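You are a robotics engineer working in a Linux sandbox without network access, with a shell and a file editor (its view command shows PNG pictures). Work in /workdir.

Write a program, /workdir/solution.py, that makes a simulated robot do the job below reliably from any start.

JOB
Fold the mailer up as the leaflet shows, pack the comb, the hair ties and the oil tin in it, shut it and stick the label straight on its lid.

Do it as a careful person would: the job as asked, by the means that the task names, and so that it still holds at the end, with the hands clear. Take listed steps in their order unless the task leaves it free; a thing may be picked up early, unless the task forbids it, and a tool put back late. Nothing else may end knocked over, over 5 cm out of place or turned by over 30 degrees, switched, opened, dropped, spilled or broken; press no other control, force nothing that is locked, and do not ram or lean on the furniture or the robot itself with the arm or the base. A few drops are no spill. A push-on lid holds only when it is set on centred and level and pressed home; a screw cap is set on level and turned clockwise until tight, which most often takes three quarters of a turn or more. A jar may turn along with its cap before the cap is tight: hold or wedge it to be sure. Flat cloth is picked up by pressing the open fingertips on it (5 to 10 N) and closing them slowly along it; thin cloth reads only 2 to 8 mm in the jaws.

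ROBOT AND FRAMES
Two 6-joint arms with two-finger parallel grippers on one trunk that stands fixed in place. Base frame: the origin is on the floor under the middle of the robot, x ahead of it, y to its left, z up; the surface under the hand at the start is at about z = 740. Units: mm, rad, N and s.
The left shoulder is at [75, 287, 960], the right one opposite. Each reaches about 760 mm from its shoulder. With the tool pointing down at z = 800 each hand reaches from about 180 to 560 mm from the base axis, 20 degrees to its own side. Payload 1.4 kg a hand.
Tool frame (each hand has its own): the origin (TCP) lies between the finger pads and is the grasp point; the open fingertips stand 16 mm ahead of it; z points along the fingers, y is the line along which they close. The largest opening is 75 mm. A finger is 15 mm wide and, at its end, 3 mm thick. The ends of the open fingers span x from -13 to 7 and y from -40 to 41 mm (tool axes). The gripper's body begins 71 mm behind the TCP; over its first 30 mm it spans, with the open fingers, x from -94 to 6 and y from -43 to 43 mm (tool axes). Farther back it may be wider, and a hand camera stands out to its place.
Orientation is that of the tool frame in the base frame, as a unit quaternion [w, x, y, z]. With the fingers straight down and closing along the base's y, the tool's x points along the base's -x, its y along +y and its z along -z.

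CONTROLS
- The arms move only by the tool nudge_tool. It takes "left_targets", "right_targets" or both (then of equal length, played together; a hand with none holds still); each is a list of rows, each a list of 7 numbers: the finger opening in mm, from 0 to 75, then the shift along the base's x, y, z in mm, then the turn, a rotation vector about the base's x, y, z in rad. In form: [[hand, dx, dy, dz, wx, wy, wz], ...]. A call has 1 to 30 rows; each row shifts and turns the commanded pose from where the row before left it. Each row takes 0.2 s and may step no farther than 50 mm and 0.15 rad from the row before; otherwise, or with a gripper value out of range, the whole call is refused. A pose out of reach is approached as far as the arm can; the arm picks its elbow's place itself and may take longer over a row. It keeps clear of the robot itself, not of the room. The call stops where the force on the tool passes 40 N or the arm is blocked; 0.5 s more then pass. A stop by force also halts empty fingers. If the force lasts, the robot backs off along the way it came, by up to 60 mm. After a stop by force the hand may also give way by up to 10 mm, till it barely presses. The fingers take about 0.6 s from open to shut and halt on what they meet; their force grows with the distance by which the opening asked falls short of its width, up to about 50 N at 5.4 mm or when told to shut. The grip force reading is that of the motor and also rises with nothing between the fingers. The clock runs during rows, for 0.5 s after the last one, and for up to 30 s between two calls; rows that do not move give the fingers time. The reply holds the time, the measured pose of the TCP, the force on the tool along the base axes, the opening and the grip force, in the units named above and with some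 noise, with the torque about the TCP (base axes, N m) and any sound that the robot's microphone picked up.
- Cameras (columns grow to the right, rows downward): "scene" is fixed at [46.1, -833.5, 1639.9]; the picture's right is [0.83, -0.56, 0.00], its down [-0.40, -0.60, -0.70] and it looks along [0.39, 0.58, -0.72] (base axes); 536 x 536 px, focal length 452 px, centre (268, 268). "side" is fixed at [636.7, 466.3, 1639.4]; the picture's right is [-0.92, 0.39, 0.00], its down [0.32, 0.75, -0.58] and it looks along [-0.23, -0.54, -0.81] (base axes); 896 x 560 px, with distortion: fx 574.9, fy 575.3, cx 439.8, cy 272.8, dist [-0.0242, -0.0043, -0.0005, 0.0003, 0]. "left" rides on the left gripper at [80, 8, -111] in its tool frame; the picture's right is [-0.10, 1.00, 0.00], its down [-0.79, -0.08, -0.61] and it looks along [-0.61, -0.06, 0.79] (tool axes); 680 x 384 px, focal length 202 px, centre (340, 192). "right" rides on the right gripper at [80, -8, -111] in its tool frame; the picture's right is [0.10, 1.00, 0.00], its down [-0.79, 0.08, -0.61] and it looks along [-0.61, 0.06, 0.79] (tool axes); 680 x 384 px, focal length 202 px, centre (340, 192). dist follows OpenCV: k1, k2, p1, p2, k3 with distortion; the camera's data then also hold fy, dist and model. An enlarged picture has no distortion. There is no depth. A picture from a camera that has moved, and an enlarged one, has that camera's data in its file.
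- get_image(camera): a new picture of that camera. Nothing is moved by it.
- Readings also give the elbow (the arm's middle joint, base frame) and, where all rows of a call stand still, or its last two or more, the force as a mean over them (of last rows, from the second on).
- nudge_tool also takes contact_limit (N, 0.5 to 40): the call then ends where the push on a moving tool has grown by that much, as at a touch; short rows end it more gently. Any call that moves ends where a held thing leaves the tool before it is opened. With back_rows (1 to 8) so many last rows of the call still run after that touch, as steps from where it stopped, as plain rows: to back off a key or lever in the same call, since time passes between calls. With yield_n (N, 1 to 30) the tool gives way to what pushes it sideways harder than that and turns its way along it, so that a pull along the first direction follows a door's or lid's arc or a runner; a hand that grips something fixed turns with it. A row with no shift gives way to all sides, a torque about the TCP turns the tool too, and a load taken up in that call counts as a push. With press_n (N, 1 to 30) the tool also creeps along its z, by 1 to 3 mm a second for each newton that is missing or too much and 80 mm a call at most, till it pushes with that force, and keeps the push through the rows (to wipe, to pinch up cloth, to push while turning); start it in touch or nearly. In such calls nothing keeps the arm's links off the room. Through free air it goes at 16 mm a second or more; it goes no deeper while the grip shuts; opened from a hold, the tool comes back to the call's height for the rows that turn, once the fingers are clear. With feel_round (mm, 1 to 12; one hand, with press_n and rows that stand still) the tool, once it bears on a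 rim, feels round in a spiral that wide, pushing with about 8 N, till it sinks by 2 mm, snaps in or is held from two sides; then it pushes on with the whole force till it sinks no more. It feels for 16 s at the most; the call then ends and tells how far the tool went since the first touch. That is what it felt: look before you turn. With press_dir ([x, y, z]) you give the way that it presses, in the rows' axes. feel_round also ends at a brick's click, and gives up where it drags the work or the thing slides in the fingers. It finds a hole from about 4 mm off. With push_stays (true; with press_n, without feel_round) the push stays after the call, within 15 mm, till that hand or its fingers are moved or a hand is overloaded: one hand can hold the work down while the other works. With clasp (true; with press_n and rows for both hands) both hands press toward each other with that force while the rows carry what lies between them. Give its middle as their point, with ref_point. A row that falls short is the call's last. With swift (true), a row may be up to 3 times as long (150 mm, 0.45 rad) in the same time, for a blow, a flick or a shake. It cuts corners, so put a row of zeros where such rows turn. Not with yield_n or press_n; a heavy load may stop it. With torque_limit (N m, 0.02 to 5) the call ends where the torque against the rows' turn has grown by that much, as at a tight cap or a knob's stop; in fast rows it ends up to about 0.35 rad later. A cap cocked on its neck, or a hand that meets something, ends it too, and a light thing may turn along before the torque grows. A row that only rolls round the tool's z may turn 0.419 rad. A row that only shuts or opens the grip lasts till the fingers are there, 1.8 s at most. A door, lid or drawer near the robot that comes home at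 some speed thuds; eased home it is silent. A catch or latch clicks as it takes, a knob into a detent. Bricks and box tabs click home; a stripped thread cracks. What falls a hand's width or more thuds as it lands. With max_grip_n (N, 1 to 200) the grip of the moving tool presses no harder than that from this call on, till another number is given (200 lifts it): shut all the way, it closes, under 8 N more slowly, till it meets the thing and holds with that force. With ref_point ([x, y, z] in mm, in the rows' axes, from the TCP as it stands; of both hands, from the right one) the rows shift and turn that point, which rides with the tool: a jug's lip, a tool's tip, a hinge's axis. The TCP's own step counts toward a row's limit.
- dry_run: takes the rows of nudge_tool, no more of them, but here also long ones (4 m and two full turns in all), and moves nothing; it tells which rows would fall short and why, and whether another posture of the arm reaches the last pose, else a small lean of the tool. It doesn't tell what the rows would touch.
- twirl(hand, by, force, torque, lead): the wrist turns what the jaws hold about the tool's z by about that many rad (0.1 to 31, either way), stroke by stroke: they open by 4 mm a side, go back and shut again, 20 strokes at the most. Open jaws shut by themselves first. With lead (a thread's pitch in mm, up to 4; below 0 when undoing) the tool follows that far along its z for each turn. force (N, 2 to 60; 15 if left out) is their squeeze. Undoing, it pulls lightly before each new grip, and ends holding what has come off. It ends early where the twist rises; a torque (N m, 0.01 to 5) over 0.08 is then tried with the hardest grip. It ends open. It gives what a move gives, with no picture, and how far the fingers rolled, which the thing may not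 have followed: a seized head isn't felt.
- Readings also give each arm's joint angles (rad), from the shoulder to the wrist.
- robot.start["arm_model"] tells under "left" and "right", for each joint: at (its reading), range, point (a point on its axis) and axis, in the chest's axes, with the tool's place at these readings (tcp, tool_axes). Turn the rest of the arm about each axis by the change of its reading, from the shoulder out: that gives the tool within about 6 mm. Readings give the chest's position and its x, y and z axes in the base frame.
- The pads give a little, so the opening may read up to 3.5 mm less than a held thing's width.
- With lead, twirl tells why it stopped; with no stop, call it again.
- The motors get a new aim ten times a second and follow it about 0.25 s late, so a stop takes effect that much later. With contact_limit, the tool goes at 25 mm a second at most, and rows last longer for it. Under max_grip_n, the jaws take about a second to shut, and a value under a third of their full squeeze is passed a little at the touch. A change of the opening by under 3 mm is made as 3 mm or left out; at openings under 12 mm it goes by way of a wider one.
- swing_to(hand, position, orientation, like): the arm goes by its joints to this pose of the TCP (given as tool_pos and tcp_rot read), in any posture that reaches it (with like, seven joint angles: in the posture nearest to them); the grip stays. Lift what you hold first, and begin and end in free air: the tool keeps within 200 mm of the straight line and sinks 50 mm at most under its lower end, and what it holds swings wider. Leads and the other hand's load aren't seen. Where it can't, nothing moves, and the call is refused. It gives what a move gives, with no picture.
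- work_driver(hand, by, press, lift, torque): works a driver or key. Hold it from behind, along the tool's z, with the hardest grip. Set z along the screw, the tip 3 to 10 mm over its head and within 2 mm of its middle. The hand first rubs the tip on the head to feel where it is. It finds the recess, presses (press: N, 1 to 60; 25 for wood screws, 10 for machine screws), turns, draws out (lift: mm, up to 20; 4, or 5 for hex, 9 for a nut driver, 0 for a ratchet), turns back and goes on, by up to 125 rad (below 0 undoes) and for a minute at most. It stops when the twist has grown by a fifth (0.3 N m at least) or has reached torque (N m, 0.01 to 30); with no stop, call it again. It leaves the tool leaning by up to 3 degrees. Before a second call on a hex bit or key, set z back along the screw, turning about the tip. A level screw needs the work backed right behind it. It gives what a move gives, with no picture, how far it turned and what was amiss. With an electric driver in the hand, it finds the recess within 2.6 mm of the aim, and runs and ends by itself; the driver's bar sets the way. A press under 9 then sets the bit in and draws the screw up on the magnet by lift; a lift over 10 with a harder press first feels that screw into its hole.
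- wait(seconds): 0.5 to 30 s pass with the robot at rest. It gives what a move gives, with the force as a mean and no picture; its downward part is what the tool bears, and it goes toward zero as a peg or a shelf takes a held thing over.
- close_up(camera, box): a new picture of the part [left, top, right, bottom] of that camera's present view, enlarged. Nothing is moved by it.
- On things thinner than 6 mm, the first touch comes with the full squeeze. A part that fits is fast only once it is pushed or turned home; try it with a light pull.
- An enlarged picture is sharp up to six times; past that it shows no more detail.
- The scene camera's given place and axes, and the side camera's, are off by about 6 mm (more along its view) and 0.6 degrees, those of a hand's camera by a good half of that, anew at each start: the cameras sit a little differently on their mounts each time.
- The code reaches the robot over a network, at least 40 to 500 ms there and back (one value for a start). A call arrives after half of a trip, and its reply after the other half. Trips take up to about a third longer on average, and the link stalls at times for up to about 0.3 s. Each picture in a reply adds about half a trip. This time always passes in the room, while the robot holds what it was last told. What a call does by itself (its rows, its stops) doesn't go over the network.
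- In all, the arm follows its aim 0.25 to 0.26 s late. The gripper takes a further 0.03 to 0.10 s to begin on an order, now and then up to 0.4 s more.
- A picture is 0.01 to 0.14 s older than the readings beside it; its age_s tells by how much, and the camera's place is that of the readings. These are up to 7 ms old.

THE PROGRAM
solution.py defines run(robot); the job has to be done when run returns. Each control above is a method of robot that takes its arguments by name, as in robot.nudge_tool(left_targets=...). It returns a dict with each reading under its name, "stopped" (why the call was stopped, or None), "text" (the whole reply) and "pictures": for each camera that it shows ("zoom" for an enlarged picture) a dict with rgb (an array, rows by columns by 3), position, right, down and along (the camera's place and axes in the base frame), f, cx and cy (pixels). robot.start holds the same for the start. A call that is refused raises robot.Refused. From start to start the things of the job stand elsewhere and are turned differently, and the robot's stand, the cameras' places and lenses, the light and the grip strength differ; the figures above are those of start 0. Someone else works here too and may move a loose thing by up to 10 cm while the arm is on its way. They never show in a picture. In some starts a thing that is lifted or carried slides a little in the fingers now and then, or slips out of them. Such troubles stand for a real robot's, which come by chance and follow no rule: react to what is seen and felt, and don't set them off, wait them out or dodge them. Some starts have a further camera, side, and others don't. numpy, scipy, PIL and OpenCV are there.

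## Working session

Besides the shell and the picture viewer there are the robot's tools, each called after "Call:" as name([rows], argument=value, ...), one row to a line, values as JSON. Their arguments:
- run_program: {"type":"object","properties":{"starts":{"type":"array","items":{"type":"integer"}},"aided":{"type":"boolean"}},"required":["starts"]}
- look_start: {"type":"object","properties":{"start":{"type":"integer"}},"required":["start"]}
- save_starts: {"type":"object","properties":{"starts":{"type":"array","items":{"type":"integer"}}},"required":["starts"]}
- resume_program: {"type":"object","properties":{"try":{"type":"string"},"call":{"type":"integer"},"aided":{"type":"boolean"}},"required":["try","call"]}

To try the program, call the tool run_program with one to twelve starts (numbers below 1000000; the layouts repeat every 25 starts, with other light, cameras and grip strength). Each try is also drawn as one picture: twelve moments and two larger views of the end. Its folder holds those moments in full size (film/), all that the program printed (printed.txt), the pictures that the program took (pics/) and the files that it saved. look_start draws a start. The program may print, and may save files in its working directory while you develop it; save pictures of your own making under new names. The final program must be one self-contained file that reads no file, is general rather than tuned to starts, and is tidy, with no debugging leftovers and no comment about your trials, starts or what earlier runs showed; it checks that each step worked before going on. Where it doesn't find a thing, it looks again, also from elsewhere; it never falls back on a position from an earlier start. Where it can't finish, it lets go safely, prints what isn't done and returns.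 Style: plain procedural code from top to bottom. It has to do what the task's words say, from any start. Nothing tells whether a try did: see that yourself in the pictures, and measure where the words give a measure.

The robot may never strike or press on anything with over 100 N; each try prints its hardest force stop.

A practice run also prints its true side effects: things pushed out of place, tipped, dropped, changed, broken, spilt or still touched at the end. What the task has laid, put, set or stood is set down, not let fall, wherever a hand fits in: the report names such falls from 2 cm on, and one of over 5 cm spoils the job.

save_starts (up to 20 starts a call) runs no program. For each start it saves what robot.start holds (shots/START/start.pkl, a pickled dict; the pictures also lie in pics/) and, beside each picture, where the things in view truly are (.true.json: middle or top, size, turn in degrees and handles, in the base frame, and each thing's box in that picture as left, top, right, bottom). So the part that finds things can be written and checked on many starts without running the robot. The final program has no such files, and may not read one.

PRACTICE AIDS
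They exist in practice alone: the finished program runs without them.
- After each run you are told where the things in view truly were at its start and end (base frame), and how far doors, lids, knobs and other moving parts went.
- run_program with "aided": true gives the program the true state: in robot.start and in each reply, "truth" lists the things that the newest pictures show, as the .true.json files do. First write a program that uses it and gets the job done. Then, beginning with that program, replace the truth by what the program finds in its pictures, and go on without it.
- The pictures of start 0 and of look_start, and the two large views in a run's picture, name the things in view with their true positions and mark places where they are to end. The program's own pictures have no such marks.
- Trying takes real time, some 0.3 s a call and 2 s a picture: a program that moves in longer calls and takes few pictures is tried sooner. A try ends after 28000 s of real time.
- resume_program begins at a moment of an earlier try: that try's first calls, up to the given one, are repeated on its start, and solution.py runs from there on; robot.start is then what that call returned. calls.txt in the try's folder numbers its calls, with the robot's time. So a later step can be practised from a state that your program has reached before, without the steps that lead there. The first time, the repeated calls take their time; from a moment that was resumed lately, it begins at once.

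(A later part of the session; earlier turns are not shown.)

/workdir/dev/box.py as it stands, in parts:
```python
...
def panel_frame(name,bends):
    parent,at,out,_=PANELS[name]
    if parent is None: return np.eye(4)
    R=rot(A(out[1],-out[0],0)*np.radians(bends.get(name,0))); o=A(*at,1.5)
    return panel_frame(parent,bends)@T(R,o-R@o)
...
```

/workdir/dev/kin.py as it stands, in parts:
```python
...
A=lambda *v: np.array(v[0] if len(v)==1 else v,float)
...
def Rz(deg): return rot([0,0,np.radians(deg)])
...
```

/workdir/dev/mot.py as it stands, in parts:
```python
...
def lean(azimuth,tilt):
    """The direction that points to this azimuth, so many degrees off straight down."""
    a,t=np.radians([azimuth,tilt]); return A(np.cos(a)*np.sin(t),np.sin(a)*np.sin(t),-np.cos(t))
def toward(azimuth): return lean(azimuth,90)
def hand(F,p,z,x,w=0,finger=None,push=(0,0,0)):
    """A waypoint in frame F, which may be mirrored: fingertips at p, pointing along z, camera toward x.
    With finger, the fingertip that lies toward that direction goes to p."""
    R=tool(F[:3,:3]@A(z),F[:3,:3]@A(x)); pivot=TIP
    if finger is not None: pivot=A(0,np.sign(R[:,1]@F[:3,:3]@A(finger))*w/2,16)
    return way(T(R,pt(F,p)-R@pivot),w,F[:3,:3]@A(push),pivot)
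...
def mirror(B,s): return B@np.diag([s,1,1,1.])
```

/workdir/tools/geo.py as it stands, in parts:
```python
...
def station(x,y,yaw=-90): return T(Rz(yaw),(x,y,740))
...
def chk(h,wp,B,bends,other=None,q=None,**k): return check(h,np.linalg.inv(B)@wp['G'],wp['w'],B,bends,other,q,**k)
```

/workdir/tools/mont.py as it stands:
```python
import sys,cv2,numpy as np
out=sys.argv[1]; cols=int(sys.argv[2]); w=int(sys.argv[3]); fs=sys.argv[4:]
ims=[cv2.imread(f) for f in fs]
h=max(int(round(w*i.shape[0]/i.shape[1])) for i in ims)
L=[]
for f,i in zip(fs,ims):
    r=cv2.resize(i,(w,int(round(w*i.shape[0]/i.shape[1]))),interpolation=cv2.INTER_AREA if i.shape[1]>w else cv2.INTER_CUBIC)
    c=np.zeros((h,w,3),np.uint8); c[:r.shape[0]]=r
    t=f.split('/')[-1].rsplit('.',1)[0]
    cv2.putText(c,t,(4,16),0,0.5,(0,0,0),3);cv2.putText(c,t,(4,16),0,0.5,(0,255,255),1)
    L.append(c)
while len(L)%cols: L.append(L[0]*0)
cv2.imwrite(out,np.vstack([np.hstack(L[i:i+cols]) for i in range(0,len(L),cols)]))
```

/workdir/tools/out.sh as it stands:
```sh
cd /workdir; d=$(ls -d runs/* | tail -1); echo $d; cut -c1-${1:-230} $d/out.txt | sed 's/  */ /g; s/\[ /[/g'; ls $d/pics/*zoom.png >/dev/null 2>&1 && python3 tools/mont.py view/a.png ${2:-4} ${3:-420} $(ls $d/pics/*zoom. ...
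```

```bash
cd /workdir; cat dev/e8.py dev/e3.py dev/cal22.py; sed -n '/def calibrate/,$p' dev/mot_old.py; grep -n -A12 'def seen_q' dev/mot_old.py; cat tools/geo.py tools/off.py tools/common.py tools/t4.py; ls view runs
```

```text
REST={'left':way(T(Rz(-20)@DOWN,(300,330,960))),'right':way(T(Rz(20)@DOWN,(280,-300,960)))}
def tpose(n):
    t=TRUTH[n]; return S['off']@T(Rz(t['yaw']),(*t['centre'][:2],740))
def carry(n,width,to,tilt,yaw):
    h='left'; F=tpose(n); az=0 if F[0,0]>0 else 180
    if n=='oil tin': F=T(Rz(-10),F[:3,3]); az=0
    g=hand(F,(0,0,3),lean(az,tilt),toward(az+180),75)
    swing(left=shifted(g,(0,0,90))); move(12,3,left=g); grip(h,0,15,6); rep('got',h)
    rise(70,20,h); p=hand(T(Rz(yaw),(*to,740)),(0,0,4),lean(0,tilt),toward(180),0)
    move(left=shifted(p,(0,0,70))); move(10,2,left=p); grip(h,75); rise(90,25,h)
def slide(B1,pl,pr):
    B=S['B']
    def at(B,p,h,z,F): s=SIDE[h]; return hand(WORLD,pt(B,(*p,z))-(0,0,TABLE),lean(90*s,15),toward(180+60*s),0,push=F)
    P=dict(left=pl,right=pr)
    swing(**{h:at(B,P[h],h,60,(0,0,0)) for h in HANDS})
    move(12,1,**{h:[at(B,P[h],h,4,(0,0,0)),at(B,P[h],h,2,(0,0,-8))] for h in HANDS})
    move(10,3,**{h:[at(mix(B,B1,t,np.zeros(3)),P[h],h,2,(0,0,-8)) for t in np.linspace(0.2,1,5)] for h in HANDS})
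    S['B']=B1
    for h in HANDS: rep('slid',h)
    move(15,0,**{h:[at(B1,P[h],h,3,(0,0,0)),at(B1,P[h],h,80,(0,0,0))] for h in HANDS})
    S['B']=truthB(); say(S['B'][:3,3],TRUTH['mailer']['yaw'])
def run(robot):
    begin22(robot)
    swing(right=REST['right'])
    carry('hair ties',48,(300,520),0,30); carry('oil tin',52,(220,450),0,30); carry('comb',40,(430,500),30,20)
    slide(T(Rz(-50),(345,70,740)),(-110,20),(110,-20))
    swing(**REST); both(); mark('A')
    dump()
def run(robot):
    setup(robot)
    park={'left':T(DOWN,(300,420,980)),'right':T(DOWN,(260,-420,980))}
    move(left=park['left'])
    for h,s in(('right',-1),('left',1)):
        for R,p in [(DOWN,(400,0,900)),(DOWN,(400,0,820)),(DOWN,(400,0,900)),(Rz(-45*s)@DOWN,(350,-30*s,860)),(Rz(-90*s)@DOWN,(330,-60*s,860)),(Rz(-130*s)@DOWN,(400,-60*s,840)),(Rz(-45*s)@DOWN,(350,-30*s,860)),
                    (Ry(-30)@DOWN,(420,0,830)),(Rz(-60*s)@Ry(-40)@DOWN,(350,30*s,820)),(Rx(-40*s)@DOWN,(350,0,830)),(Rz(-60*s)@Rx(30*s)@DOWN,(350,0,860)),(Rz(30*s)@DOWN,(380,100*s,860)),(Rz(60*s)@DOWN,(330,130*s,860)),(Rz(-20*s)@Ry(-20)@DOWN,(480,70*s,880)),(Rz(-90*s)@DOWN,(330,180*s,860)),(Rz(-90*s)@Ry(-40)@DOWN,(400,160*s,840))]:
            G=T(R,p); move(rest=5,**{h:G}); M=here(h)
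            say(h,M[:3,3]-G[:3,3],np.degrees(ARM[h]['q']-ARM[h]['qd'])); shot(h,tag='cal')
        move(**{h:park[h]})
    move(left=T(Rz(-90)@Ry(-45)@DOWN,(350,130,1000)),right=T(DOWN,(350,-100,960)),rest=4)
    for w in (75,0):
        grip(right=w)
        shot('left',(230,20,480,260),'g')
    move(right=T(Rz(90)@DOWN,(350,-60,960)),rest=4)
    for w in (0,75):
        grip(right=w)
        shot('left',(230,20,480,260),'g')
    shot('right',(250,130,430,260),'g')
    dump()
CAL={'left': [-1.443, 0.894, 0.428, -0.131, -0.229, 2.407, 1.111, 1.517, -0.011, 0.25, -1.145, 0.11, -3.05, -1.251, -3.697, 0.156, 0.091, 0.117], 'right': [1.348, 0.831, 0.395, -4.236, -0.164, -1.247, -1.111, -1.517, 4.627, -0.195, -0.676, 0.102, 0.797, 1.324, 5.583, 0.112, 0.198, 0.084]}
B0=A([[0.3907, 0.92052, 0.0, 319.90088], [-0.92052, 0.3907, 0.0, 3.24493], [0.0, 0.0, 1.0, 740.0], [0.0, 0.0, 0.0, 1.0]])
def calibrate(views,B):
    from scipy.optimize import least_squares
    prior=np.r_[[2.5]*6,5,5,5,.7,.7,.7,3,3,3,.35,.35,.35]
    def res(x):
        Bx=B@T(Rz(x[2]),(x[0],x[1],0)); cal=dict(left=x[3:21],right=x[21:]); out=[x[3:]/np.r_[prior,prior]]
        for h,q,C in views:
            a=true_fk(h,q,cal[h]); b=Bx@C@np.linalg.inv(mount(h,cal[h]))
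            out.append(np.r_[(a[:3,3]-b[:3,3])/0.8,np.degrees(rvec(a[:3,:3]@b[:3,:3].T))/0.2])
        return np.concatenate(out)
    r=least_squares(res,np.r_[0,0,0,ARM['left']['cal'],ARM['right']['cal']],loss='soft_l1',f_scale=2); x=r.x
    ARM['left']['cal'],ARM['right']['cal']=x[3:21],x[21:]
    say('cal',x[:3],x[3:21],x[21:],np.sqrt(np.mean(r.fun[36:]**2)))
    return B@T(Rz(x[2]),(x[0],x[1],0))
def trim(*hs,tol=1.2,n=3):
    for _ in range(n):
        bad=[h for h in hs if gap(here(h),aim(h))[0]>tol]
        if not bad: return
        for h in bad:
            a=ARM[h]; e=a['qd']-a['q']; big=np.abs(e)>np.radians([0.08,0.1,0.1,0.2,0.25,0.4])
            same=e*a['lead']>0
            a['extra']=np.where(big,np.where(same,a['extra']+0.8*e,0),a['extra']); a['lead']=np.where(big,np.sign(e),a['lead'])
        play({h:[ARM[h]['qd']] for h in bad},2)
def tool(z,x):
    z=unit(z); x=unit(A(x)-z*(z@A(x))); return A([x,np.cross(z,x),z]).T
def tip(R,p,at=(0,0,16)): return T(R,A(p)-R@A(at))
def angles():
    return {t['name'][7:]:t['now'] for t in S['r'].get('truth',[]) if 'now' in t and abs(t['now'])>0}
def true_ik(h,G,q):
    a=ARM[h]
    for _ in range(2):
        q,e=ik(a,G@np.linalg.inv(true_fk(h,q))@fk(a,q),q,0.04)
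    return q,e
def here(h): return true_fk(h,ARM[h]['q'])
def aim(h): return true_fk(h,ARM[h]['qd'])
def take(r):
    S['r']=r
    for h in HANDS: ARM[h]['q']=A(r[h+'_joint angles'])[J]
    S.setdefault('trace',[]).append({h:(ARM[h]['q'].copy(),ARM[h]['qd'].copy(),ARM[h]['lead'].copy(),ARM[h]['extra'].copy(),r[h+'_ft_force'],r[h+'_torque']) for h in HANDS})
    if r['stopped']: say('STOPPED',r['stopped'])
    x=[l for l in r['text'].split('\n') if not l.startswith(('clock','left_','right_','chest','left joints','right joints','truth'))]
    if x: say('TEXT',x)
def say(*a):
    with open('out.txt','a') as f: print('%.0f'%S['r']['clock'],*[np.round(x,1) if isinstance(x,(np.ndarray,float)) else x for x in a],file=f)
def mix(Ma,Mb,t):
    return T(rot(rvec(Mb[:3,:3]@Ma[:3,:3].T)*t)@Ma[:3,:3],Ma[:3,3]+(Mb[:3,3]-Ma[:3,3])*t)
def gap(Ma,Mb): return np.linalg.norm(Ma[:3,3]-Mb[:3,3]),np.linalg.norm(rvec(Mb[:3,:3]@Ma[:3,:3].T))
def play(qs,rest=2,**kw):
    """qs: hand -> list of joint vectors"""
    n=max(len(v) for v in qs.values()); rows={h:[] for h in qs}
    for i in range(n+rest):
        steps={}
        for h,v in qs.items():
            a=ARM[h]; q=v[min(i,len(v)-1)]
            a['extra']*=np.exp(-np.abs(q-a['qd'])/0.03)
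            b=band(a,q); a['lead']=np.clip(a['lead']+8*(q-a['qd'])/b,-1,1); a['qd']=q
            G=fk(a,q+a['lead']*b+BIAS+a['extra']); c=a['cmd']; a['cmd']=G
            steps[h]=np.r_[G[:3,3]-c[:3,3],rvec(G[:3,:3]@c[:3,:3].T)]
        k=int(max(max(np.linalg.norm(s[:3])/49,np.linalg.norm(s[3:])/0.147) for s in steps.values()))+1
        for h,s in steps.items(): rows[h]+=[[float(ARM[h]['w']),*map(float,s/k)]]*k
    for i in range(0,len(rows[h]),30):
        take(S['robot'].nudge_tool(**{h+'_targets':v[i:i+30] for h,v in rows.items()},**kw))
def move(speed=30,rest=2,kw={},**paths):
    paths={h:[aim(h)]+(p if isinstance(p,list) else [p]) for h,p in paths.items()}
    qs={h:[] for h in paths}; m=max(len(p) for p in paths.values())
    for p in paths.values(): p+=[p[-1]]*(m-len(p))
    for i in range(m-1):
        n=int(max(max(gap(p[i],p[i+1])[0]/speed,gap(p[i],p[i+1])[1]/min(0.12,speed*0.006)) for p in paths.values()))+1
        for h,p in paths.items():
            for k in range(n):
                q,e=true_ik(h,mix(p[i],p[i+1],(k+1)/n),qs[h][-1] if qs[h] else ARM[h]['qd']); qs[h].append(q)
            if e>2: say('IK short',h,e,p[i+1][:3,3],np.degrees(q))
    play(qs,rest,**kw)
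def grip(rest=3,kw={},**w):
    for h,v in w.items(): ARM[h]['w']=v
    play({h:[ARM[h]['qd']] for h in w},rest,**kw)
def shot(cam,box=None,tag=''):
    r=S['robot'].close_up(camera=cam,box=[int(v) for v in box]) if box is not None else S['robot'].get_image(camera=cam)
    p=r['pictures']['zoom' if box is not None else cam]
    S['log'].append(dict(cam=cam,tag=tag,p=p,r={k:v for k,v in S['r'].items() if k.startswith(('left_','right_','clock'))},truth=r.get('truth'),lead={h:ARM[h]['lead'].copy() for h in HANDS}))
    return p
def dump(): pickle.dump(S['log'],open('log.pkl','wb')); pickle.dump(S['trace'],open('trace.pkl','wb'))
np.set_printoptions(suppress=True,linewidth=200,precision=1)
23:def seen_q(h,p):
24-    a=ARM[h]
25-    return ik(a,cam_T(p)@np.linalg.inv(a['cam']),a['q'],-0.1)[0]-PLAY*a['lead']
26-def calibrate(views,B):
27-    from scipy.optimize import least_squares
28-    prior=np.r_[[2.5]*6,5,5,5,.7,.7,.7,3,3,3,.35,.35,.35]
29-    def res(x):
30-        Bx=B@T(Rz(x[2]),(x[0],x[1],0)); cal=dict(left=x[3:21],right=x[21:]); out=[x[3:]/np.r_[prior,prior]]
31-        for h,q,C in views:
32-            a=true_fk(h,q,cal[h]); b=Bx@C@np.linalg.inv(mount(h,cal[h]))
33-            out.append(np.r_[(a[:3,3]-b[:3,3])/0.8,np.degrees(rvec(a[:3,:3]@b[:3,:3].T))/0.2])
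34-        return np.concatenate(out)
35-    r=least_squares(res,np.r_[0,0,0,ARM['left']['cal'],ARM['right']['cal']],loss='soft_l1',f_scale=2); x=r.x
import sys; sys.path.insert(0,'/workdir/tools')
from common import *
for f in ('kin','vis0','box'): exec(open(f'/workdir/dev/{f}.py').read())
np.set_printoptions(suppress=True,linewidth=200,precision=0)
ST=start(22); ARMS={h:make_arm(ST,h) for h in('left','right')}
def hand_pts(w,h):
    P=[]
    for d in (0,6,11,18,25,33,42,50,58,64):
        t=np.interp(d,[0,11,25,42,64],[2.5,4,8,17,31]); x0=np.interp(d,[0,45,55,66],[-5,-43,-58,-94])
        for s in(1,-1):
            for x in np.linspace(x0,6,2+int((6-x0)/15)):
                for y in (0,t): P.append((x,s*min(w/2+y,max(43,w/2+8)),16-d,0,d))
    for x in np.linspace(-94,6,6):
        for y in np.linspace(-45,45,5):
            for z in(-52,-85): P.append((x,y,z,0,16-z))
    for z in range(-95,-190,-18): P.append((-44,0,z,31,16-z))
    for x in range(-10,70,12): P.append((x,0,-115,6,130))
    P.append((82,8 if h=='left' else -8,-116,19,130))
    return A(P)
def arm_pts(h,q,w):
    M,P,X=fk(ARMS[h],q,True); H=hand_pts(w,h); out=[np.c_[H[:,:3]@M[:3,:3].T+M[:3,3],H[:,3:]]]
    c=(M@[-44,0,-166.6,1])[:3]; u=X[4]*np.sign(X[4]@(P[4]-c))
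    L=[(*(c+u*k),34,200) for k in(45,62)]+[(*(P[3]+(c+u*40-P[3])*k),34,250) for k in(0,.4)]
    L+=[(*(P[2]+(P[3]-P[2])*k),32,300) for k in np.linspace(0,1,8)]+[(*(P[1]+(P[2]-P[1])*k),36,400) for k in np.linspace(.3,1,6)]
    return np.vstack(out+[A(L)])
GRID={}
for n,(_,_,_,poly) in PANELS.items():
    m=np.ones((1000,1000),np.uint8); cv2.fillPoly(m,[np.int32(np.round(poly+500))],0); GRID[n]=cv2.distanceTransform(m,cv2.DIST_L2,5)
def d_box(P,B,bends,dmin=15,skip=()):
    P=P[P[:,4]>=dmin]; best=(999,None,0)
    for n in PANELS:
        if n in skip: continue
        M=B@panel_frame(n,bends); L=(P[:,:3]-M[:3,3])@M[:3,:3]; i=np.clip(np.int32(np.round(L[:,:2]+500)),0,999)
        d=np.hypot(GRID[n][i[:,1],i[:,0]],L[:,2]-1.5)-1.5-P[:,3]; k=d.argmin()
        if d[k]<best[0]: best=(round(float(d[k])),n,int(P[k,4]))
    return best
def d_plat(P):
    P=P[P[:,4]<400]; e=np.maximum(np.c_[P[:,0]-157,P[:,2]-845],0); return (np.linalg.norm(e,axis=1)-P[:,3]).min()
def d_arms(P,Q): return (np.linalg.norm(P[:,None,:3]-Q[None,:,:3],axis=2)-P[:,None,3]-Q[None,:,3]).min()
def solve(h,G,q=None):
    a=ARMS[h]; s=1 if h=='right' else -1; best=None
    seeds=[q] if q is not None else []
    seeds+=[A(0.7,0.7,1.3,0.8,1.57,j6) for j6 in(0.7,-1.5,1.9)]
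    for q0 in seeds:
        q1,e=ik(a,G,q0,0,0.0)
        if best is None or e<best[1]: best=(q1,e)
        if e<1: break
    q1,e=best; m=np.degrees(np.minimum(q1-a['lo'],a['hi']-q1))
    return q1,e,m
def tool(z,x):
    z=unit(z); x=unit(A(x)-z*(z@A(x))); return A([x,np.cross(z,x),z]).T
def tip(R,p,at=(0,0,16)): return T(R,A(p)-R@A(at))
def station(x,y,yaw=-90): return T(Rz(yaw),(x,y,740))
def check(h,G,w,B,bends,other=None,q=None,dmin=15,skip=()):
    q,e,m=solve(h,B@G,q); P=arm_pts(h,q,w); Q=P[P[:,4]>=dmin]
    return dict(q=q,e=round(e),jm=round(m.min()),j=int(m.argmin())+1,box=d_box(P,B,bends,dmin,skip),tab=round((Q[:,2]-Q[:,3]).min()-740),plat=round(d_plat(P)),arm=round(d_arms(P,other)) if other is not None else 999,P=P)
def show(r): return 'q=%s e=%d jm=%d(j%d) box=%s tab=%d plat=%d arm=%d'%(np.degrees(r['q']),r['e'],r['jm'],r['j'],r['box'],r['tab'],r['plat'],r['arm'])
def draw(B,bends,Ps,eye=(900,-500,1200),size=500,f=900,at=None):
    at=B[:3,3]+[0,0,70] if at is None else A(at); z=unit(at-A(eye)); x=unit(np.cross(z,[0,0,1])); C=T(A([x,np.cross(z,x),z]).T,eye); p=dict(cx=size/2,cy=size/2,f=f)
    im=np.full((size,size,3),255,np.uint8); items=[]
    for n,(_,_,_,poly) in PANELS.items():
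        M=B@panel_frame(n,bends); uv,d=proj(p,C,np.c_[poly,np.full(len(poly),1.5)]@M[:3,:3].T+M[:3,3]); cv2.polylines(im,[np.int32(uv)],True,(150,60,230),1,cv2.LINE_AA)
    for P,c in zip(Ps,((200,80,0),(0,130,0),(0,0,0))):
        uv,d=proj(p,C,P[:,:3])
        for u,dd,r in zip(uv,d,P[:,3]): cv2.circle(im,tuple(map(int,u)),max(1,int(r*f/max(dd,50))),c,1,cv2.LINE_AA)
    return im
TIP=A(0,0,16)
def pt(M,p): return np.asarray(p,float)@M[:3,:3].T+M[:3,3]
_m=open('/workdir/dev/mot.py').read(); exec(_m[_m.index('def way('):_m.index('def move(')]); exec(_m[_m.index('def tool('):_m.index('def shifted(')]); exec(_m[_m.index('def mirror('):])
def chk(h,wp,B,bends,other=None,q=None,**k): return check(h,np.linalg.inv(B)@wp['G'],wp['w'],B,bends,other,q,**k)
import sys; sys.path.insert(0,'/workdir/tools')
from common import *
for f in ('kin','vis0','box','mot','cal22'): exec(open(f'/workdir/dev/{f}.py').read())
np.set_printoptions(suppress=True,linewidth=200,precision=1)
class R_: start=start(22)
setup(R_)
for h in HANDS: ARM[h]['cal']=A(CAL[h])
def say(*a): print(*a)
import json,pickle,glob,numpy as np,cv2
def truth(s):
    T={}
    for f in glob.glob(f'/workdir/shots/{s}/pics/*.true.json'):
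        for t in json.load(open(f))['things']: T[t['name']]=t
    return T
def start(s): return pickle.load(open(f'/workdir/shots/{s}/start.pkl','rb'))
from geo import *
B=station(345,60,-55)
for cam in(-90,90):
    an2=chk('right',hand(B,(205,0,3),lean(0,0),toward(cam),55),B,{}); print('anchor2',cam,show(an2),[d_box(an2['P'],B,{'back':th},30,skip=(('inner',1),('top',1)))[0] for th in(60,90,120,140,165)])
an2=chk('right',hand(B,(205,0,3),lean(0,0),toward(-90),55),B,{})
b={'back':35,('wing',-1):16}
for p,az,t in (((-190,150,60),-10,65),((-170,140,22),-10,62),((-110,130,20),-25,62),((-70,115,28),-40,65)):
    print(p,show(chk('left',hand(B,p,lean(az,t),toward(az-90)),B,b,an2['P'])))
for th,az,t in ((45,-50,65),(60,-55,65),(75,-55,60),(90,-50,55),(110,-45,45),(130,-45,35),(150,-45,25),(165,-45,20)):
    b={'back':th}; p=on('back',b,-25,113,-2)
    print(th,show(chk('left',hand(B,p,lean(az,t),toward(az-90)),B,b,an2['P'])))
print('P2'); b={'back':90}
for p,az,t,cam in (((-70,25),0,30,180),((-70,25),10,35,180),((-70,25),10,35,0),((-70,25),10,35,-90)):
    an=chk('left',hand(B,(*p,3),lean(az,t),toward(cam)),B,b); print('anchor',p,az,t,cam,show(an),[d_box(an['P'],B,{'back':90,'front':th},15,skip=('base',))[0] for th in(90,120,140,165)])
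an=chk('left',hand(B,(-70,25,3),lean(10,35),toward(180)),B,b)
for cam in(0,180):
  for l in (-3,24,33): print('H',cam,l,show(chk('right',hand(B,(50,-56,3),lean(-90,l),toward(cam),64,finger=(0,1,0)),B,b,an['P'])))
for az in(90,120,140):
  for cam in (-90,90):
    out=[]
    for th,t in ((10,50),(45,55),(90,50),(130,30),(165,15)):
        b={'back':90,'front':th}; r=chk('right',hand(B,on('front',b,50,-113,-2),lean(az,t),toward(az+cam)),B,b,an['P']); out.append((r['e'],r['jm'],r['box'][0],r['plat'],r['arm']))
    print(az,cam,out)
runs:
003_start11
004_start11
005_start22
006_start22
007_start22
008_start22
009_start22
010_start22
011_start22
011_start6
012_start22
013_start22
014_start22
015_start22
016_start22
017_start22
018_start22
019_start22
020_start22
021_start22
022_start22
023_start22
024_start22
025_start22
026_start22
027_start22
028_start22
029_start22

view:
a.png
b.png
scenes0.png
scenes1.png
scenes2.png
top_scene.png
top_side.png
```

View /workdir/start0/pics/000_side.png

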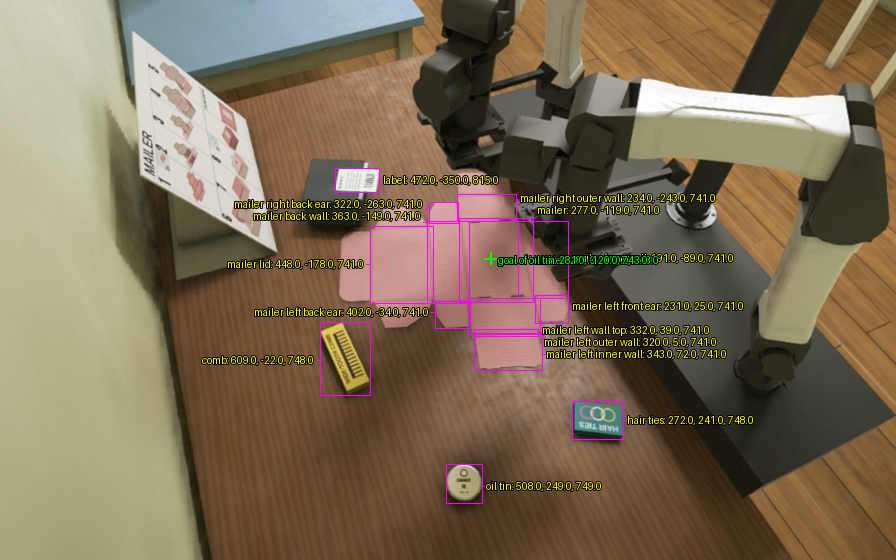

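```bash
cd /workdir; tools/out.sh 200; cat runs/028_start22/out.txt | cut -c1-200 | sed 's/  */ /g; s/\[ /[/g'
```

```text
runs/029_start22
45/113 rolled r tip [43.4 -96.5 2.4] err [3.4 -5.6 -2.4] F [0.2 -1.5 10.6] w 6.7 0.0 r [-1.4 -0.5 -0.1] B [-1. 1. -0.] 
47/117 up r tip [41.3 -90.4 51.8] err [1.3 0.6 0.7] F [0.4 2.6 -0.3] w 74.9 0.0 r [-0.1 0.1 -0.1] B [-2. 6. -0.] 
54/133 rolled r tip [43.2 -90.7 15.8] err [3.2 -2.2 1.2] F [0.6 -5.4 14.2] w 56.9 15.2 r [-0.3 -0.8 -0.3] B [-1. 3. -0.] fw=26
56/138 up r tip [41.4 -95.3 52.3] err [1.4 -4.4 1.2] F [-0. 1.6 -1. ] w 74.5 0.1 r [-1. -0.1 0.1] B [-1. 3. -0.] fw=6
59/145 anchor r tip [45.8 -31.5 3.5] err [0.8 -1.4 0.5] F [0.8 -3. 16. ] w 0.0 43.9 r [-0.4 -0.1 0.1] B [-1. 3. -0.] fw=6
68/168 rolled l tip [-99.6 193.9 5.4] err [9.5 0.9 -11.3] F [-1. -2.5 9.8] w 18.4 0.0 r [0.6 -1.6 0.6] B [-3. 5. -0.] fw=6 llw=3
70/173 up l tip [-114.9 192.1 50.9] err [-3. -0.9 -0.3] F [1.5 3. 0.1] w 74.5 0.0 r [-0.2 1.4 0.1] B [-3. 5. -0.] fw=6 llw=3
75/186 rolled l tip [-114.4 192.1 2.9] err [-2.5 -0.9 -2.8] F [-2.3 -1.2 11.6] w 29.0 0.0 r [-0.3 0.8 -0.1] B [-3. 5. -0.] fw=6
77/189 up l tip [-111.7 194.4 50.8] err [0.3 1.5 -0.3] F [1.8 3. -0.2] w 74.5 0.1 r [0.4 0.5 0. ] B [-3. 5. -0.] fw=6 llw=3
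85/206 rolled l tip [-115.1 190.6 2.4] err [-3.2 -2.4 -3.3] F [-1.5 -2. 12.7] w 28.4 0.0 r [-0.8 1. -0.4] B [-3. 5. -0.] fw=6
87/210 up l tip [-112.5 194.5 51.2] err [-0.5 1.5 0. ] F [2.6 2.9 0.1] w 74.7 0.0 r [0.4 0.4 -0. ] B [-3. 5. -0.] fw=6 llw=3
91/221 pinch l tip [-111.6 196.3 16.6] err [0.4 3.3 -1.4] F [0.7 -1.2 1.3] w 0.0 43.7 r [0.5 0.1 -0.2] B [-1. 8. -2.] fw=6 llw=3
93/228 raised l tip [-118.7 52.8 135.4] err [-0.8 1.2 0.1] F [0.4 2.6 -0.2] w 0.0 43.6 r [-0.1 -0.2 0.1] B [-1. 8. -2.] fw=6 llw~3
96/236 let go l tip [-176.4 148.3 102.9] err [-0.4 2.4 -2.3] F [0.5 0.2 -2. ] w 30.1 0.2 r [-0.1 0.7 0.2] B [-1. 8. -2.] fw=6 llw=3
101/246 anchor r tip [204.7 -1.1 -0.1] err [-0.3 -1.1 -3.1] F [0.6 -0.3 21.7] w 55.1 0.1 r [-0.3 -0. -0.1] B [0. 0. -0.] fw~6 llw=3
101/246 MARK E
103/254 behind l tip [-25.3 102.7 31.5] err [-0.3 -1.3 -1.5] F [-1.6 -4.5 1.5] w 0.0 43.6 r [-0.1 -0.1 -0.1] B [0. 0. -0.] fw~6 llw=3
104/256 to 74 l tip [-25.6 67.8 57.8] err [-0.6 -9.7 5.5] F [1.5 3.3 -1.3] w 0.0 43.7 r [-2.6 1. 0. ] B [0. 0. -0.] fw~6 llw=3
105/258 to 103 l tip [-32. 32. 56.] err [-7. -18.2 1. ] F [1.2 3.3 -2. ] w 0.0 43.7 r [-3.7 1.7 -0.9] B [0. 0. -0.] fw=6 llw~3
106/260 to 132 l tip [-35.8 9.1 38.6] err [-10.8 -16.2 -5.3] F [1.5 3.3 -1.5] w 0.0 43.4 r [-3.1 2.6 -1.1] B [0. 0. -0.] fw=6 llw~3
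107/262 to 162 l tip [-37. 1.3 10.5] err [-12. -7.6 -11.5] F [-0.5 1. 1.8] w 0.0 43.5 r [-0.9 2.6 -1.1] B [0. 0. -0.] fw=6 llw~3
108/266 back l tip [-26.1 79.2 48.8] err [-1.1 1.3 -3.4] F [-1.6 -3.8 1.5] w 0.0 43.3 r [0.4 0.4 -0.1] B [0. 0. -0.] fw~6 llw=3
112/273 done l tip [-149.8 130.5 182.9] err [0.2 0.5 2.9] F [-0.2 -0.5 -1. ] w 0.0 43.6 r [0.6 0.3 -0.4] B [0. 0. -0.] fw~6 llw=3
115/277 MARK F
43/101 anchor r tip [45.3 -30.8 3. ] err [0.3 -0.8 -0. ] F [2.1 0.1 17.9] w 0.0 39.2 r [-0.7 -0.4 -0.3] B [0. 0. -0.] 
53/125 rolled l tip [-113.5 192.9 12.7] err [-4.5 -0.1 -4.1] F [-3.9 -1.5 11.8] w 52.6 9.3 r [-0.3 0.8 0.1] B [-1. 1. -0.] llw=27
55/130 up l tip [-115.3 191.6 51.4] err [-3.3 -1.4 0.2] F [2.1 2.2 0.9] w 75.1 0.0 r [-0.1 1.3 0.1] B [-1. 1. -0.] llw=8
63/148 rolled l tip [-112.6 191.6 13.3] err [-3.3 -1.4 -2.3] F [-4. -1.7 12.5] w 52.0 10.1 r [-0.6 0.8 0.2] B [-1. 1. -0.] llw=36
65/153 up l tip [-114.8 191.8 51.1] err [-2.9 -1.2 -0. ] F [2.1 1.9 -0.6] w 75.1 0.0 r [-0.1 1.3 0.3] B [-0. 1. -0.] llw=14
69/164 pinch l tip [-112.9 194.2 15.3] err [-0.9 1.2 -2.7] F [-0.1 -1.9 0.9] w 13.9 0.4 r [-0. 0.6 0.2] B [-0. 1. -1.] bw=1 llw=23
69/164 MARK D
70/165 (15, 30, 0) l tip [-115.5 183.5 45.7] err [-1.6 -0.9 -5.4] F [1.3 2. -4.8] w 2.5 18.2 r [-0.9 0.9 0.2] B [-1. -0. 1.] bw=11 llw=31 lid=3
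71/167 (30, 25, 0) l tip [-117.5 167.5 71.1] err [-2.4 -1. -8.7] F [0.4 2.8 -4.1] w 2.5 18.2 r [-1.5 1.6 1. ] B [-3. -2. 1.] bw=20 llw=27 lid=8
72/169 (45, 20, -7) l tip [-119. 148.7 96. ] err [-2.8 2.4 -7.7] F [2. 1.7 -4.1] w 2.5 17.2 r [-1.6 1.7 2.2] B [-3. -1. 1.] bw=33 fw=1 llw=22 lid=8
73/171 (60, 15, -15) l tip [-120. 123.2 115.4] err [-3. 4.2 -6.1] F [1.4 3.2 -2.3] w 2.5 17.2 r [-1.2 1.4 2. ] B [-3. -1. 1.] bw=48 fw=1 llw=17 lid=9
74/173 (75, 12, -22) l tip [-120.1 90.9 129.2] err [-2.8 3.4 -3.4] F [0.8 2.9 -2.8] w 2.5 16.4 r [-0.4 0.7 1.6] B [-3. -1. 1.] bw=64 fw=1 llw=13 lid=9
75/175 (90, 10, -28) l tip [-120.8 55.9 131.8] err [-3.3 2.3 -3.7] F [-0. 3.4 -1.5] w 2.5 16.7 r [-0.4 0.4 1.1] B [-3. -1. 2.] bw=82 fw=1 llw=10 lid=8
80/182 let go l tip [-164.8 135.5 114.8] err [0.4 2.4 -0.3] F [2. 0.3 -1.6] w 29.5 0.0 r [0. 0.3 0.4] B [-3. -1. 1.] bw=35 fw=1 llw=16
82/182 MARK E
82/182 IK short left 70.3 [386.1 296.8 797.4] [-15.1 74.2 57. 86.3 42.8 -59.7]
84/191 behind l tip [-42.2 98.2 34.6] err [-2.1 -1.3 -2.6] F [0.8 2.5 -2.2] w 0.0 43.4 r [0.6 0.2 -0.9] B [-3. -1. 1.] bw=48 fw=1 llw=16
85/194 pushed l tip [-37.9 66.1 50.6] err [2.1 13. -4.6] F [0.5 5.8 -2. ] w 0.0 43.2 r [3.5 -0.9 -0.1] B [-4. -2. 2.] bw=80 fw=1 llw=16
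86/196 back l tip [-41.8 99.3 32.2] err [-1.7 -0.3 -5. ] F [-0.8 -4.4 1. ] w 0.0 44.3 r [0.7 0.5 -0.9] B [-4. -2. 2.] bw=47 fw=1 llw=16
87/199 pushed l tip [-38.2 65.6 50.8] err [1.8 12.5 -4.5] F [0. 4.9 -2. ] w 0.0 43.6 r [3. -1. -0.1] B [-4. -2. 2.] bw=81 fw=1 llw=16
88/202 back l tip [-41.9 99.1 32. ] err [-1.8 -0.5 -5.2] F [-1.6 -2.9 1.5] w 0.0 43.6 r [0.7 0.6 -0.8] B [-4. -2. 2.] bw=47 fw=1 llw=16
89/204 pushed l tip [-38.1 65.7 51.4] err [1.9 12.6 -3.9] F [0.7 5.8 -1.8] w 0.0 43.9 r [3.1 -1. 0. ] B [-4. -2. 2.] bw=80 fw=1 llw=16
90/207 back l tip [-41.9 99.7 32.6] err [-1.8 0.2 -4.6] F [-1.7 -4.1 0.5] w 0.0 43.5 r [0.8 0.4 -0.8] B [-4. -2. 2.] bw=47 fw=1 llw=16
```

```bash
cd /workdir/tools; cat > t5.py <<'E'
from geo import *
for st in ((345,60,-55),(390,40,-55),(390,20,-70),(390,20,-90)):
  B=station(*st); print(st)
  for h in ('left','right'):
    for cam in(0,180):
        out=[]
        for l in (-5,15,25,35,45,55):
            r=chk(h,hand(B,(-20 if h=='left' else 40,-57,3),lean(-90,l),toward(cam),66,finger=(0,1,0)),B,{}); out.append((r['e'],r['jm'],r['j'],r['plat']))
        print(' front',h,cam,out)
B=station(350,20,-90)
for h,s in (('left',-1),('right',1),('right',-1),('left',1)):
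    for cam in(90,-90):
        out=[]
        for l in (-5,15,25,35,45,55):
            r=chk(h,hand(mirror(B,s),(167,0,3),lean(0,l),toward(cam),66,finger=(-1,0,0)),B,{'back':88,'front':88}); out.append((r['e'],r['jm'],r['j'],r['box'][0]))
        print(' side',h,s,cam,out)
E
python3 t5.py
```

```text
(345, 60, -55)
 front left 0 [(204, 0, 6, 0), (175, 0, 6, 33), (152, 0, 6, 41), (126, 0, 6, 52), (96, 0, 6, 66), (60, 0, 6, 82)]
 front left 180 [(0, 52, 4, 41), (0, 48, 4, 72), (0, 44, 4, 76), (0, 38, 4, 80), (0, 29, 4, 87), (0, 18, 4, 94)]
 front right 0 [(0, 50, 6, 39), (0, 29, 4, 63), (0, 11, 4, 76), (61, 0, 4, 108), (142, 0, 4, 101), (184, 0, 4, 111)]
 front right 180 [(0, 20, 6, 60), (0, 21, 6, 99), (0, 14, 4, 110), (23, 0, 4, 126), (142, 0, 4, 126), (191, 0, 4, 126)]
(390, 40, -55)
 front left 0 [(203, 0, 6, 44), (167, 0, 6, 79), (145, 0, 6, 88), (121, 0, 6, 98), (93, 0, 6, 112), (60, 0, 6, 128)]
 front left 180 [(0, 46, 4, 83), (0, 40, 4, 117), (0, 35, 4, 121), (0, 27, 4, 125), (0, 17, 4, 132), (0, 4, 4, 139)]
 front right 0 [(0, 43, 6, 84), (0, 25, 4, 108), (0, 7, 4, 121), (124, 0, 4, 114), (138, 0, 4, 127), (184, 0, 4, 154)]
 front right 180 [(0, 27, 6, 103), (0, 27, 4, 143), (0, 9, 4, 155), (118, 0, 4, 168), (148, 0, 3, 139), (190, 7, 4, 184)]
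(390, 20, -70)
 front left 0 [(148, 0, 6, 48), (112, 0, 6, 85), (91, 0, 6, 94), (68, 0, 6, 105), (42, 0, 6, 118), (14, 0, 6, 132)]
 front left 180 [(0, 49, 4, 89), (0, 36, 4, 108), (0, 26, 4, 112), (0, 15, 4, 118), (0, 0, 4, 125), (72, 0, 4, 143)]
 front right 0 [(0, 59, 6, 80), (0, 29, 4, 107), (0, 12, 4, 121), (49, 0, 4, 154), (134, 0, 4, 120), (142, 0, 4, 134)]
 front right 180 [(0, 10, 6, 100), (0, 13, 6, 129), (0, 15, 6, 133), (1, 0, 4, 139), (135, 0, 4, 164), (181, 0, 3, 143)]
(390, 20, -90)
 front left 0 [(56, 0, 6, 74), (28, 0, 6, 104), (12, 0, 6, 111), (0, 1, 6, 120), (8, 0, 4, 132), (133, 0, 4, 183)]
 front left 180 [(0, 57, 4, 89), (0, 33, 4, 110), (0, 20, 4, 114), (0, 4, 4, 120), (95, 0, 4, 152), (155, 0, 3, 128)]
 front right 0 [(0, 54, 4, 89), (0, 31, 4, 110), (0, 17, 4, 114), (0, 1, 4, 120), (92, 0, 4, 130), (151, 0, 4, 128)]
 front right 180 [(64, 0, 6, 70), (37, 0, 6, 102), (20, 0, 6, 110), (3, 0, 6, 119), (19, 0, 4, 137), (178, 0, 4, 155)]
 side left -1 90 [(161, 0, 6, 11), (116, 0, 6, 2), (92, 0, 6, -1), (65, 0, 6, -9), (37, 0, 6, -3), (7, 0, 6, -7)]
 side left -1 -90 [(0, 58, 3, 12), (0, 49, 4, -6), (0, 41, 4, -16), (0, 32, 4, -32), (0, 21, 4, -28), (0, 7, 4, -26)]
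 side right 1 90 [(134, 0, 6, 11), (93, 0, 6, 3), (70, 0, 6, -1), (46, 0, 6, -5), (21, 0, 6, -5), (0, 2, 6, -7)]
 side right 1 -90 [(0, 59, 4, 12), (0, 45, 4, -6), (0, 36, 4, -19), (0, 25, 4, -32), (0, 13, 4, -28), (11, 0, 4, -27)]
 side right -1 90 [(50, 3, 6, -1), (0, 1, 6, 6), (0, 1, 6, -6), (0, 2, 6, -6), (0, 3, 6, -6), (0, 6, 6, -7)]
 side right -1 -90 [(94, 14, 4, 0), (26, 29, 3, 3), (0, 33, 3, -13), (0, 53, 2, -14), (0, 58, 2, -33), (0, 54, 5, -35)]
 side left 1 90 [(21, 0, 3, 1), (3, 0, 6, 6), (4, 0, 6, -6), (2, 0, 6, -6), (0, 1, 6, -6), (0, 4, 6, -7)]
 side left 1 -90 [(54, 9, 4, -1), (0, 27, 3, -6), (0, 51, 4, -13), (0, 60, 2, -14), (0, 58, 5, -31), (0, 52, 5, -33)]
```

```bash
cd /workdir/tools; cat > t5.py <<'E'
from geo import *
for st in ((345,60,-55),(330,40,-55),(330,40,-65),(320,40,-75),(310,40,-85),(300,60,-70),(320,0,-45),(320,0,-60)):
  B=station(*st); print(st)
  for cam in(-90,90):
        out=[]
        for l in (-5,15,25,30,35,40,45):
            r=chk('left',hand(B,(-80,193,3),lean(180,l),toward(cam),62,finger=(1,0,0)),B,{}); out.append((r['e'],r['jm'],r['j']))
        print('  wing',cam,out)
  out=[]
  r=chk('left',hand(B,(-149,193,2.5),lean(0,55),toward(-90),40,finger=(0,0,-1)),B,{}); out.append((r['e'],r['jm'],r['j']))
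  for th,phi,tw in ((15,30,0),(30,25,0),(45,20,-7),(60,15,-15),(75,10,-22),(92,0,-28)):
    r=chk('left',hand(B@panel_frame(('wing',-1),{'back':th,('wing',-1):phi}),(-118,193,1.5),Rz(tw)@A(1,0,0),Rz(tw)@A(0,-1,0),0),B,{}); out.append((r['e'],r['jm'],r['j']))
  print('  pinch',out)
E
python3 t5.py
```

```text
(345, 60, -55)
  wing -90 [(0, 52, 4), (0, 29, 4), (0, 14, 4), (0, 6, 4), (25, 0, 4), (117, 0, 4), (100, 0, 4)]
  wing 90 [(64, 0, 6), (37, 0, 6), (21, 0, 6), (13, 0, 6), (4, 0, 6), (0, 1, 6), (38, 0, 4)]
  pinch [(0, 35, 5), (0, 35, 5), (0, 26, 3), (0, 22, 3), (0, 19, 3), (0, 15, 3), (0, 12, 3)]
(330, 40, -55)
  wing -90 [(0, 55, 4), (0, 30, 4), (0, 16, 4), (0, 8, 4), (7, 0, 4), (115, 0, 4), (107, 0, 4)]
  wing 90 [(51, 0, 6), (25, 0, 6), (10, 0, 6), (2, 0, 6), (0, 2, 6), (0, 2, 4), (35, 0, 4)]
  pinch [(0, 36, 5), (0, 33, 3), (0, 21, 3), (0, 17, 3), (0, 14, 3), (0, 11, 3), (0, 8, 3)]
(330, 40, -65)
  wing -90 [(0, 47, 4), (0, 24, 4), (0, 9, 4), (7, 0, 4), (52, 0, 4), (64, 0, 4), (99, 0, 4)]
  wing 90 [(83, 0, 6), (55, 0, 6), (39, 0, 6), (30, 0, 6), (20, 0, 6), (11, 0, 4), (57, 0, 4)]
  pinch [(0, 34, 5), (0, 33, 5), (0, 31, 5), (0, 27, 5), (0, 27, 5), (0, 24, 3), (0, 19, 3)]
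(320, 40, -75)
  wing -90 [(0, 41, 4), (0, 20, 4), (0, 3, 4), (11, 0, 4), (46, 0, 3), (69, 0, 4), (85, 6, 4)]
  wing 90 [(112, 0, 6), (83, 0, 6), (65, 0, 6), (55, 0, 6), (45, 0, 6), (34, 0, 6), (62, 0, 4)]
  pinch [(0, 33, 5), (0, 30, 5), (0, 27, 5), (0, 23, 5), (0, 22, 5), (0, 25, 5), (0, 30, 5)]
(310, 40, -85)
  wing -90 [(0, 35, 4), (0, 14, 4), (6, 0, 3), (26, 0, 4), (43, 0, 4), (58, 10, 4), (74, 10, 4)]
  wing 90 [(138, 0, 6), (108, 0, 6), (90, 0, 6), (80, 0, 6), (69, 0, 6), (58, 0, 6), (68, 0, 4)]
  pinch [(0, 33, 5), (0, 28, 5), (0, 23, 5), (0, 19, 5), (0, 19, 5), (0, 22, 5), (0, 27, 5)]
(300, 60, -70)
  wing -90 [(0, 49, 4), (0, 30, 4), (0, 17, 4), (0, 10, 4), (0, 1, 4), (92, 0, 4), (80, 0, 4)]
  wing 90 [(105, 0, 6), (74, 0, 6), (56, 0, 6), (46, 0, 6), (35, 0, 6), (25, 0, 6), (13, 0, 6)]
  pinch [(0, 33, 5), (0, 30, 5), (0, 26, 5), (0, 22, 5), (0, 22, 5), (0, 25, 5), (0, 22, 3)]
(320, 0, -45)
  wing -90 [(0, 57, 3), (0, 35, 4), (0, 20, 4), (0, 13, 4), (0, 5, 4), (25, 0, 4), (114, 0, 4)]
  wing 90 [(0, 4, 6), (0, 9, 6), (0, 11, 6), (0, 13, 6), (0, 10, 4), (0, 2, 4), (33, 0, 4)]
  pinch [(0, 22, 3), (0, 12, 3), (0, 3, 3), (9, 0, 3), (21, 0, 3), (11, 0, 3), (0, 2, 3)]
(320, 0, -60)
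  wing -90 [(0, 52, 4), (0, 26, 4), (0, 10, 4), (0, 1, 4), (62, 0, 4), (70, 0, 4), (116, 0, 4)]
  wing 90 [(44, 0, 6), (20, 0, 6), (5, 0, 6), (0, 1, 6), (0, 3, 6), (23, 0, 4), (93, 0, 4)]
  pinch [(0, 37, 5), (0, 35, 3), (0, 23, 3), (0, 19, 3), (0, 16, 3), (0, 13, 3), (0, 11, 3)]
```

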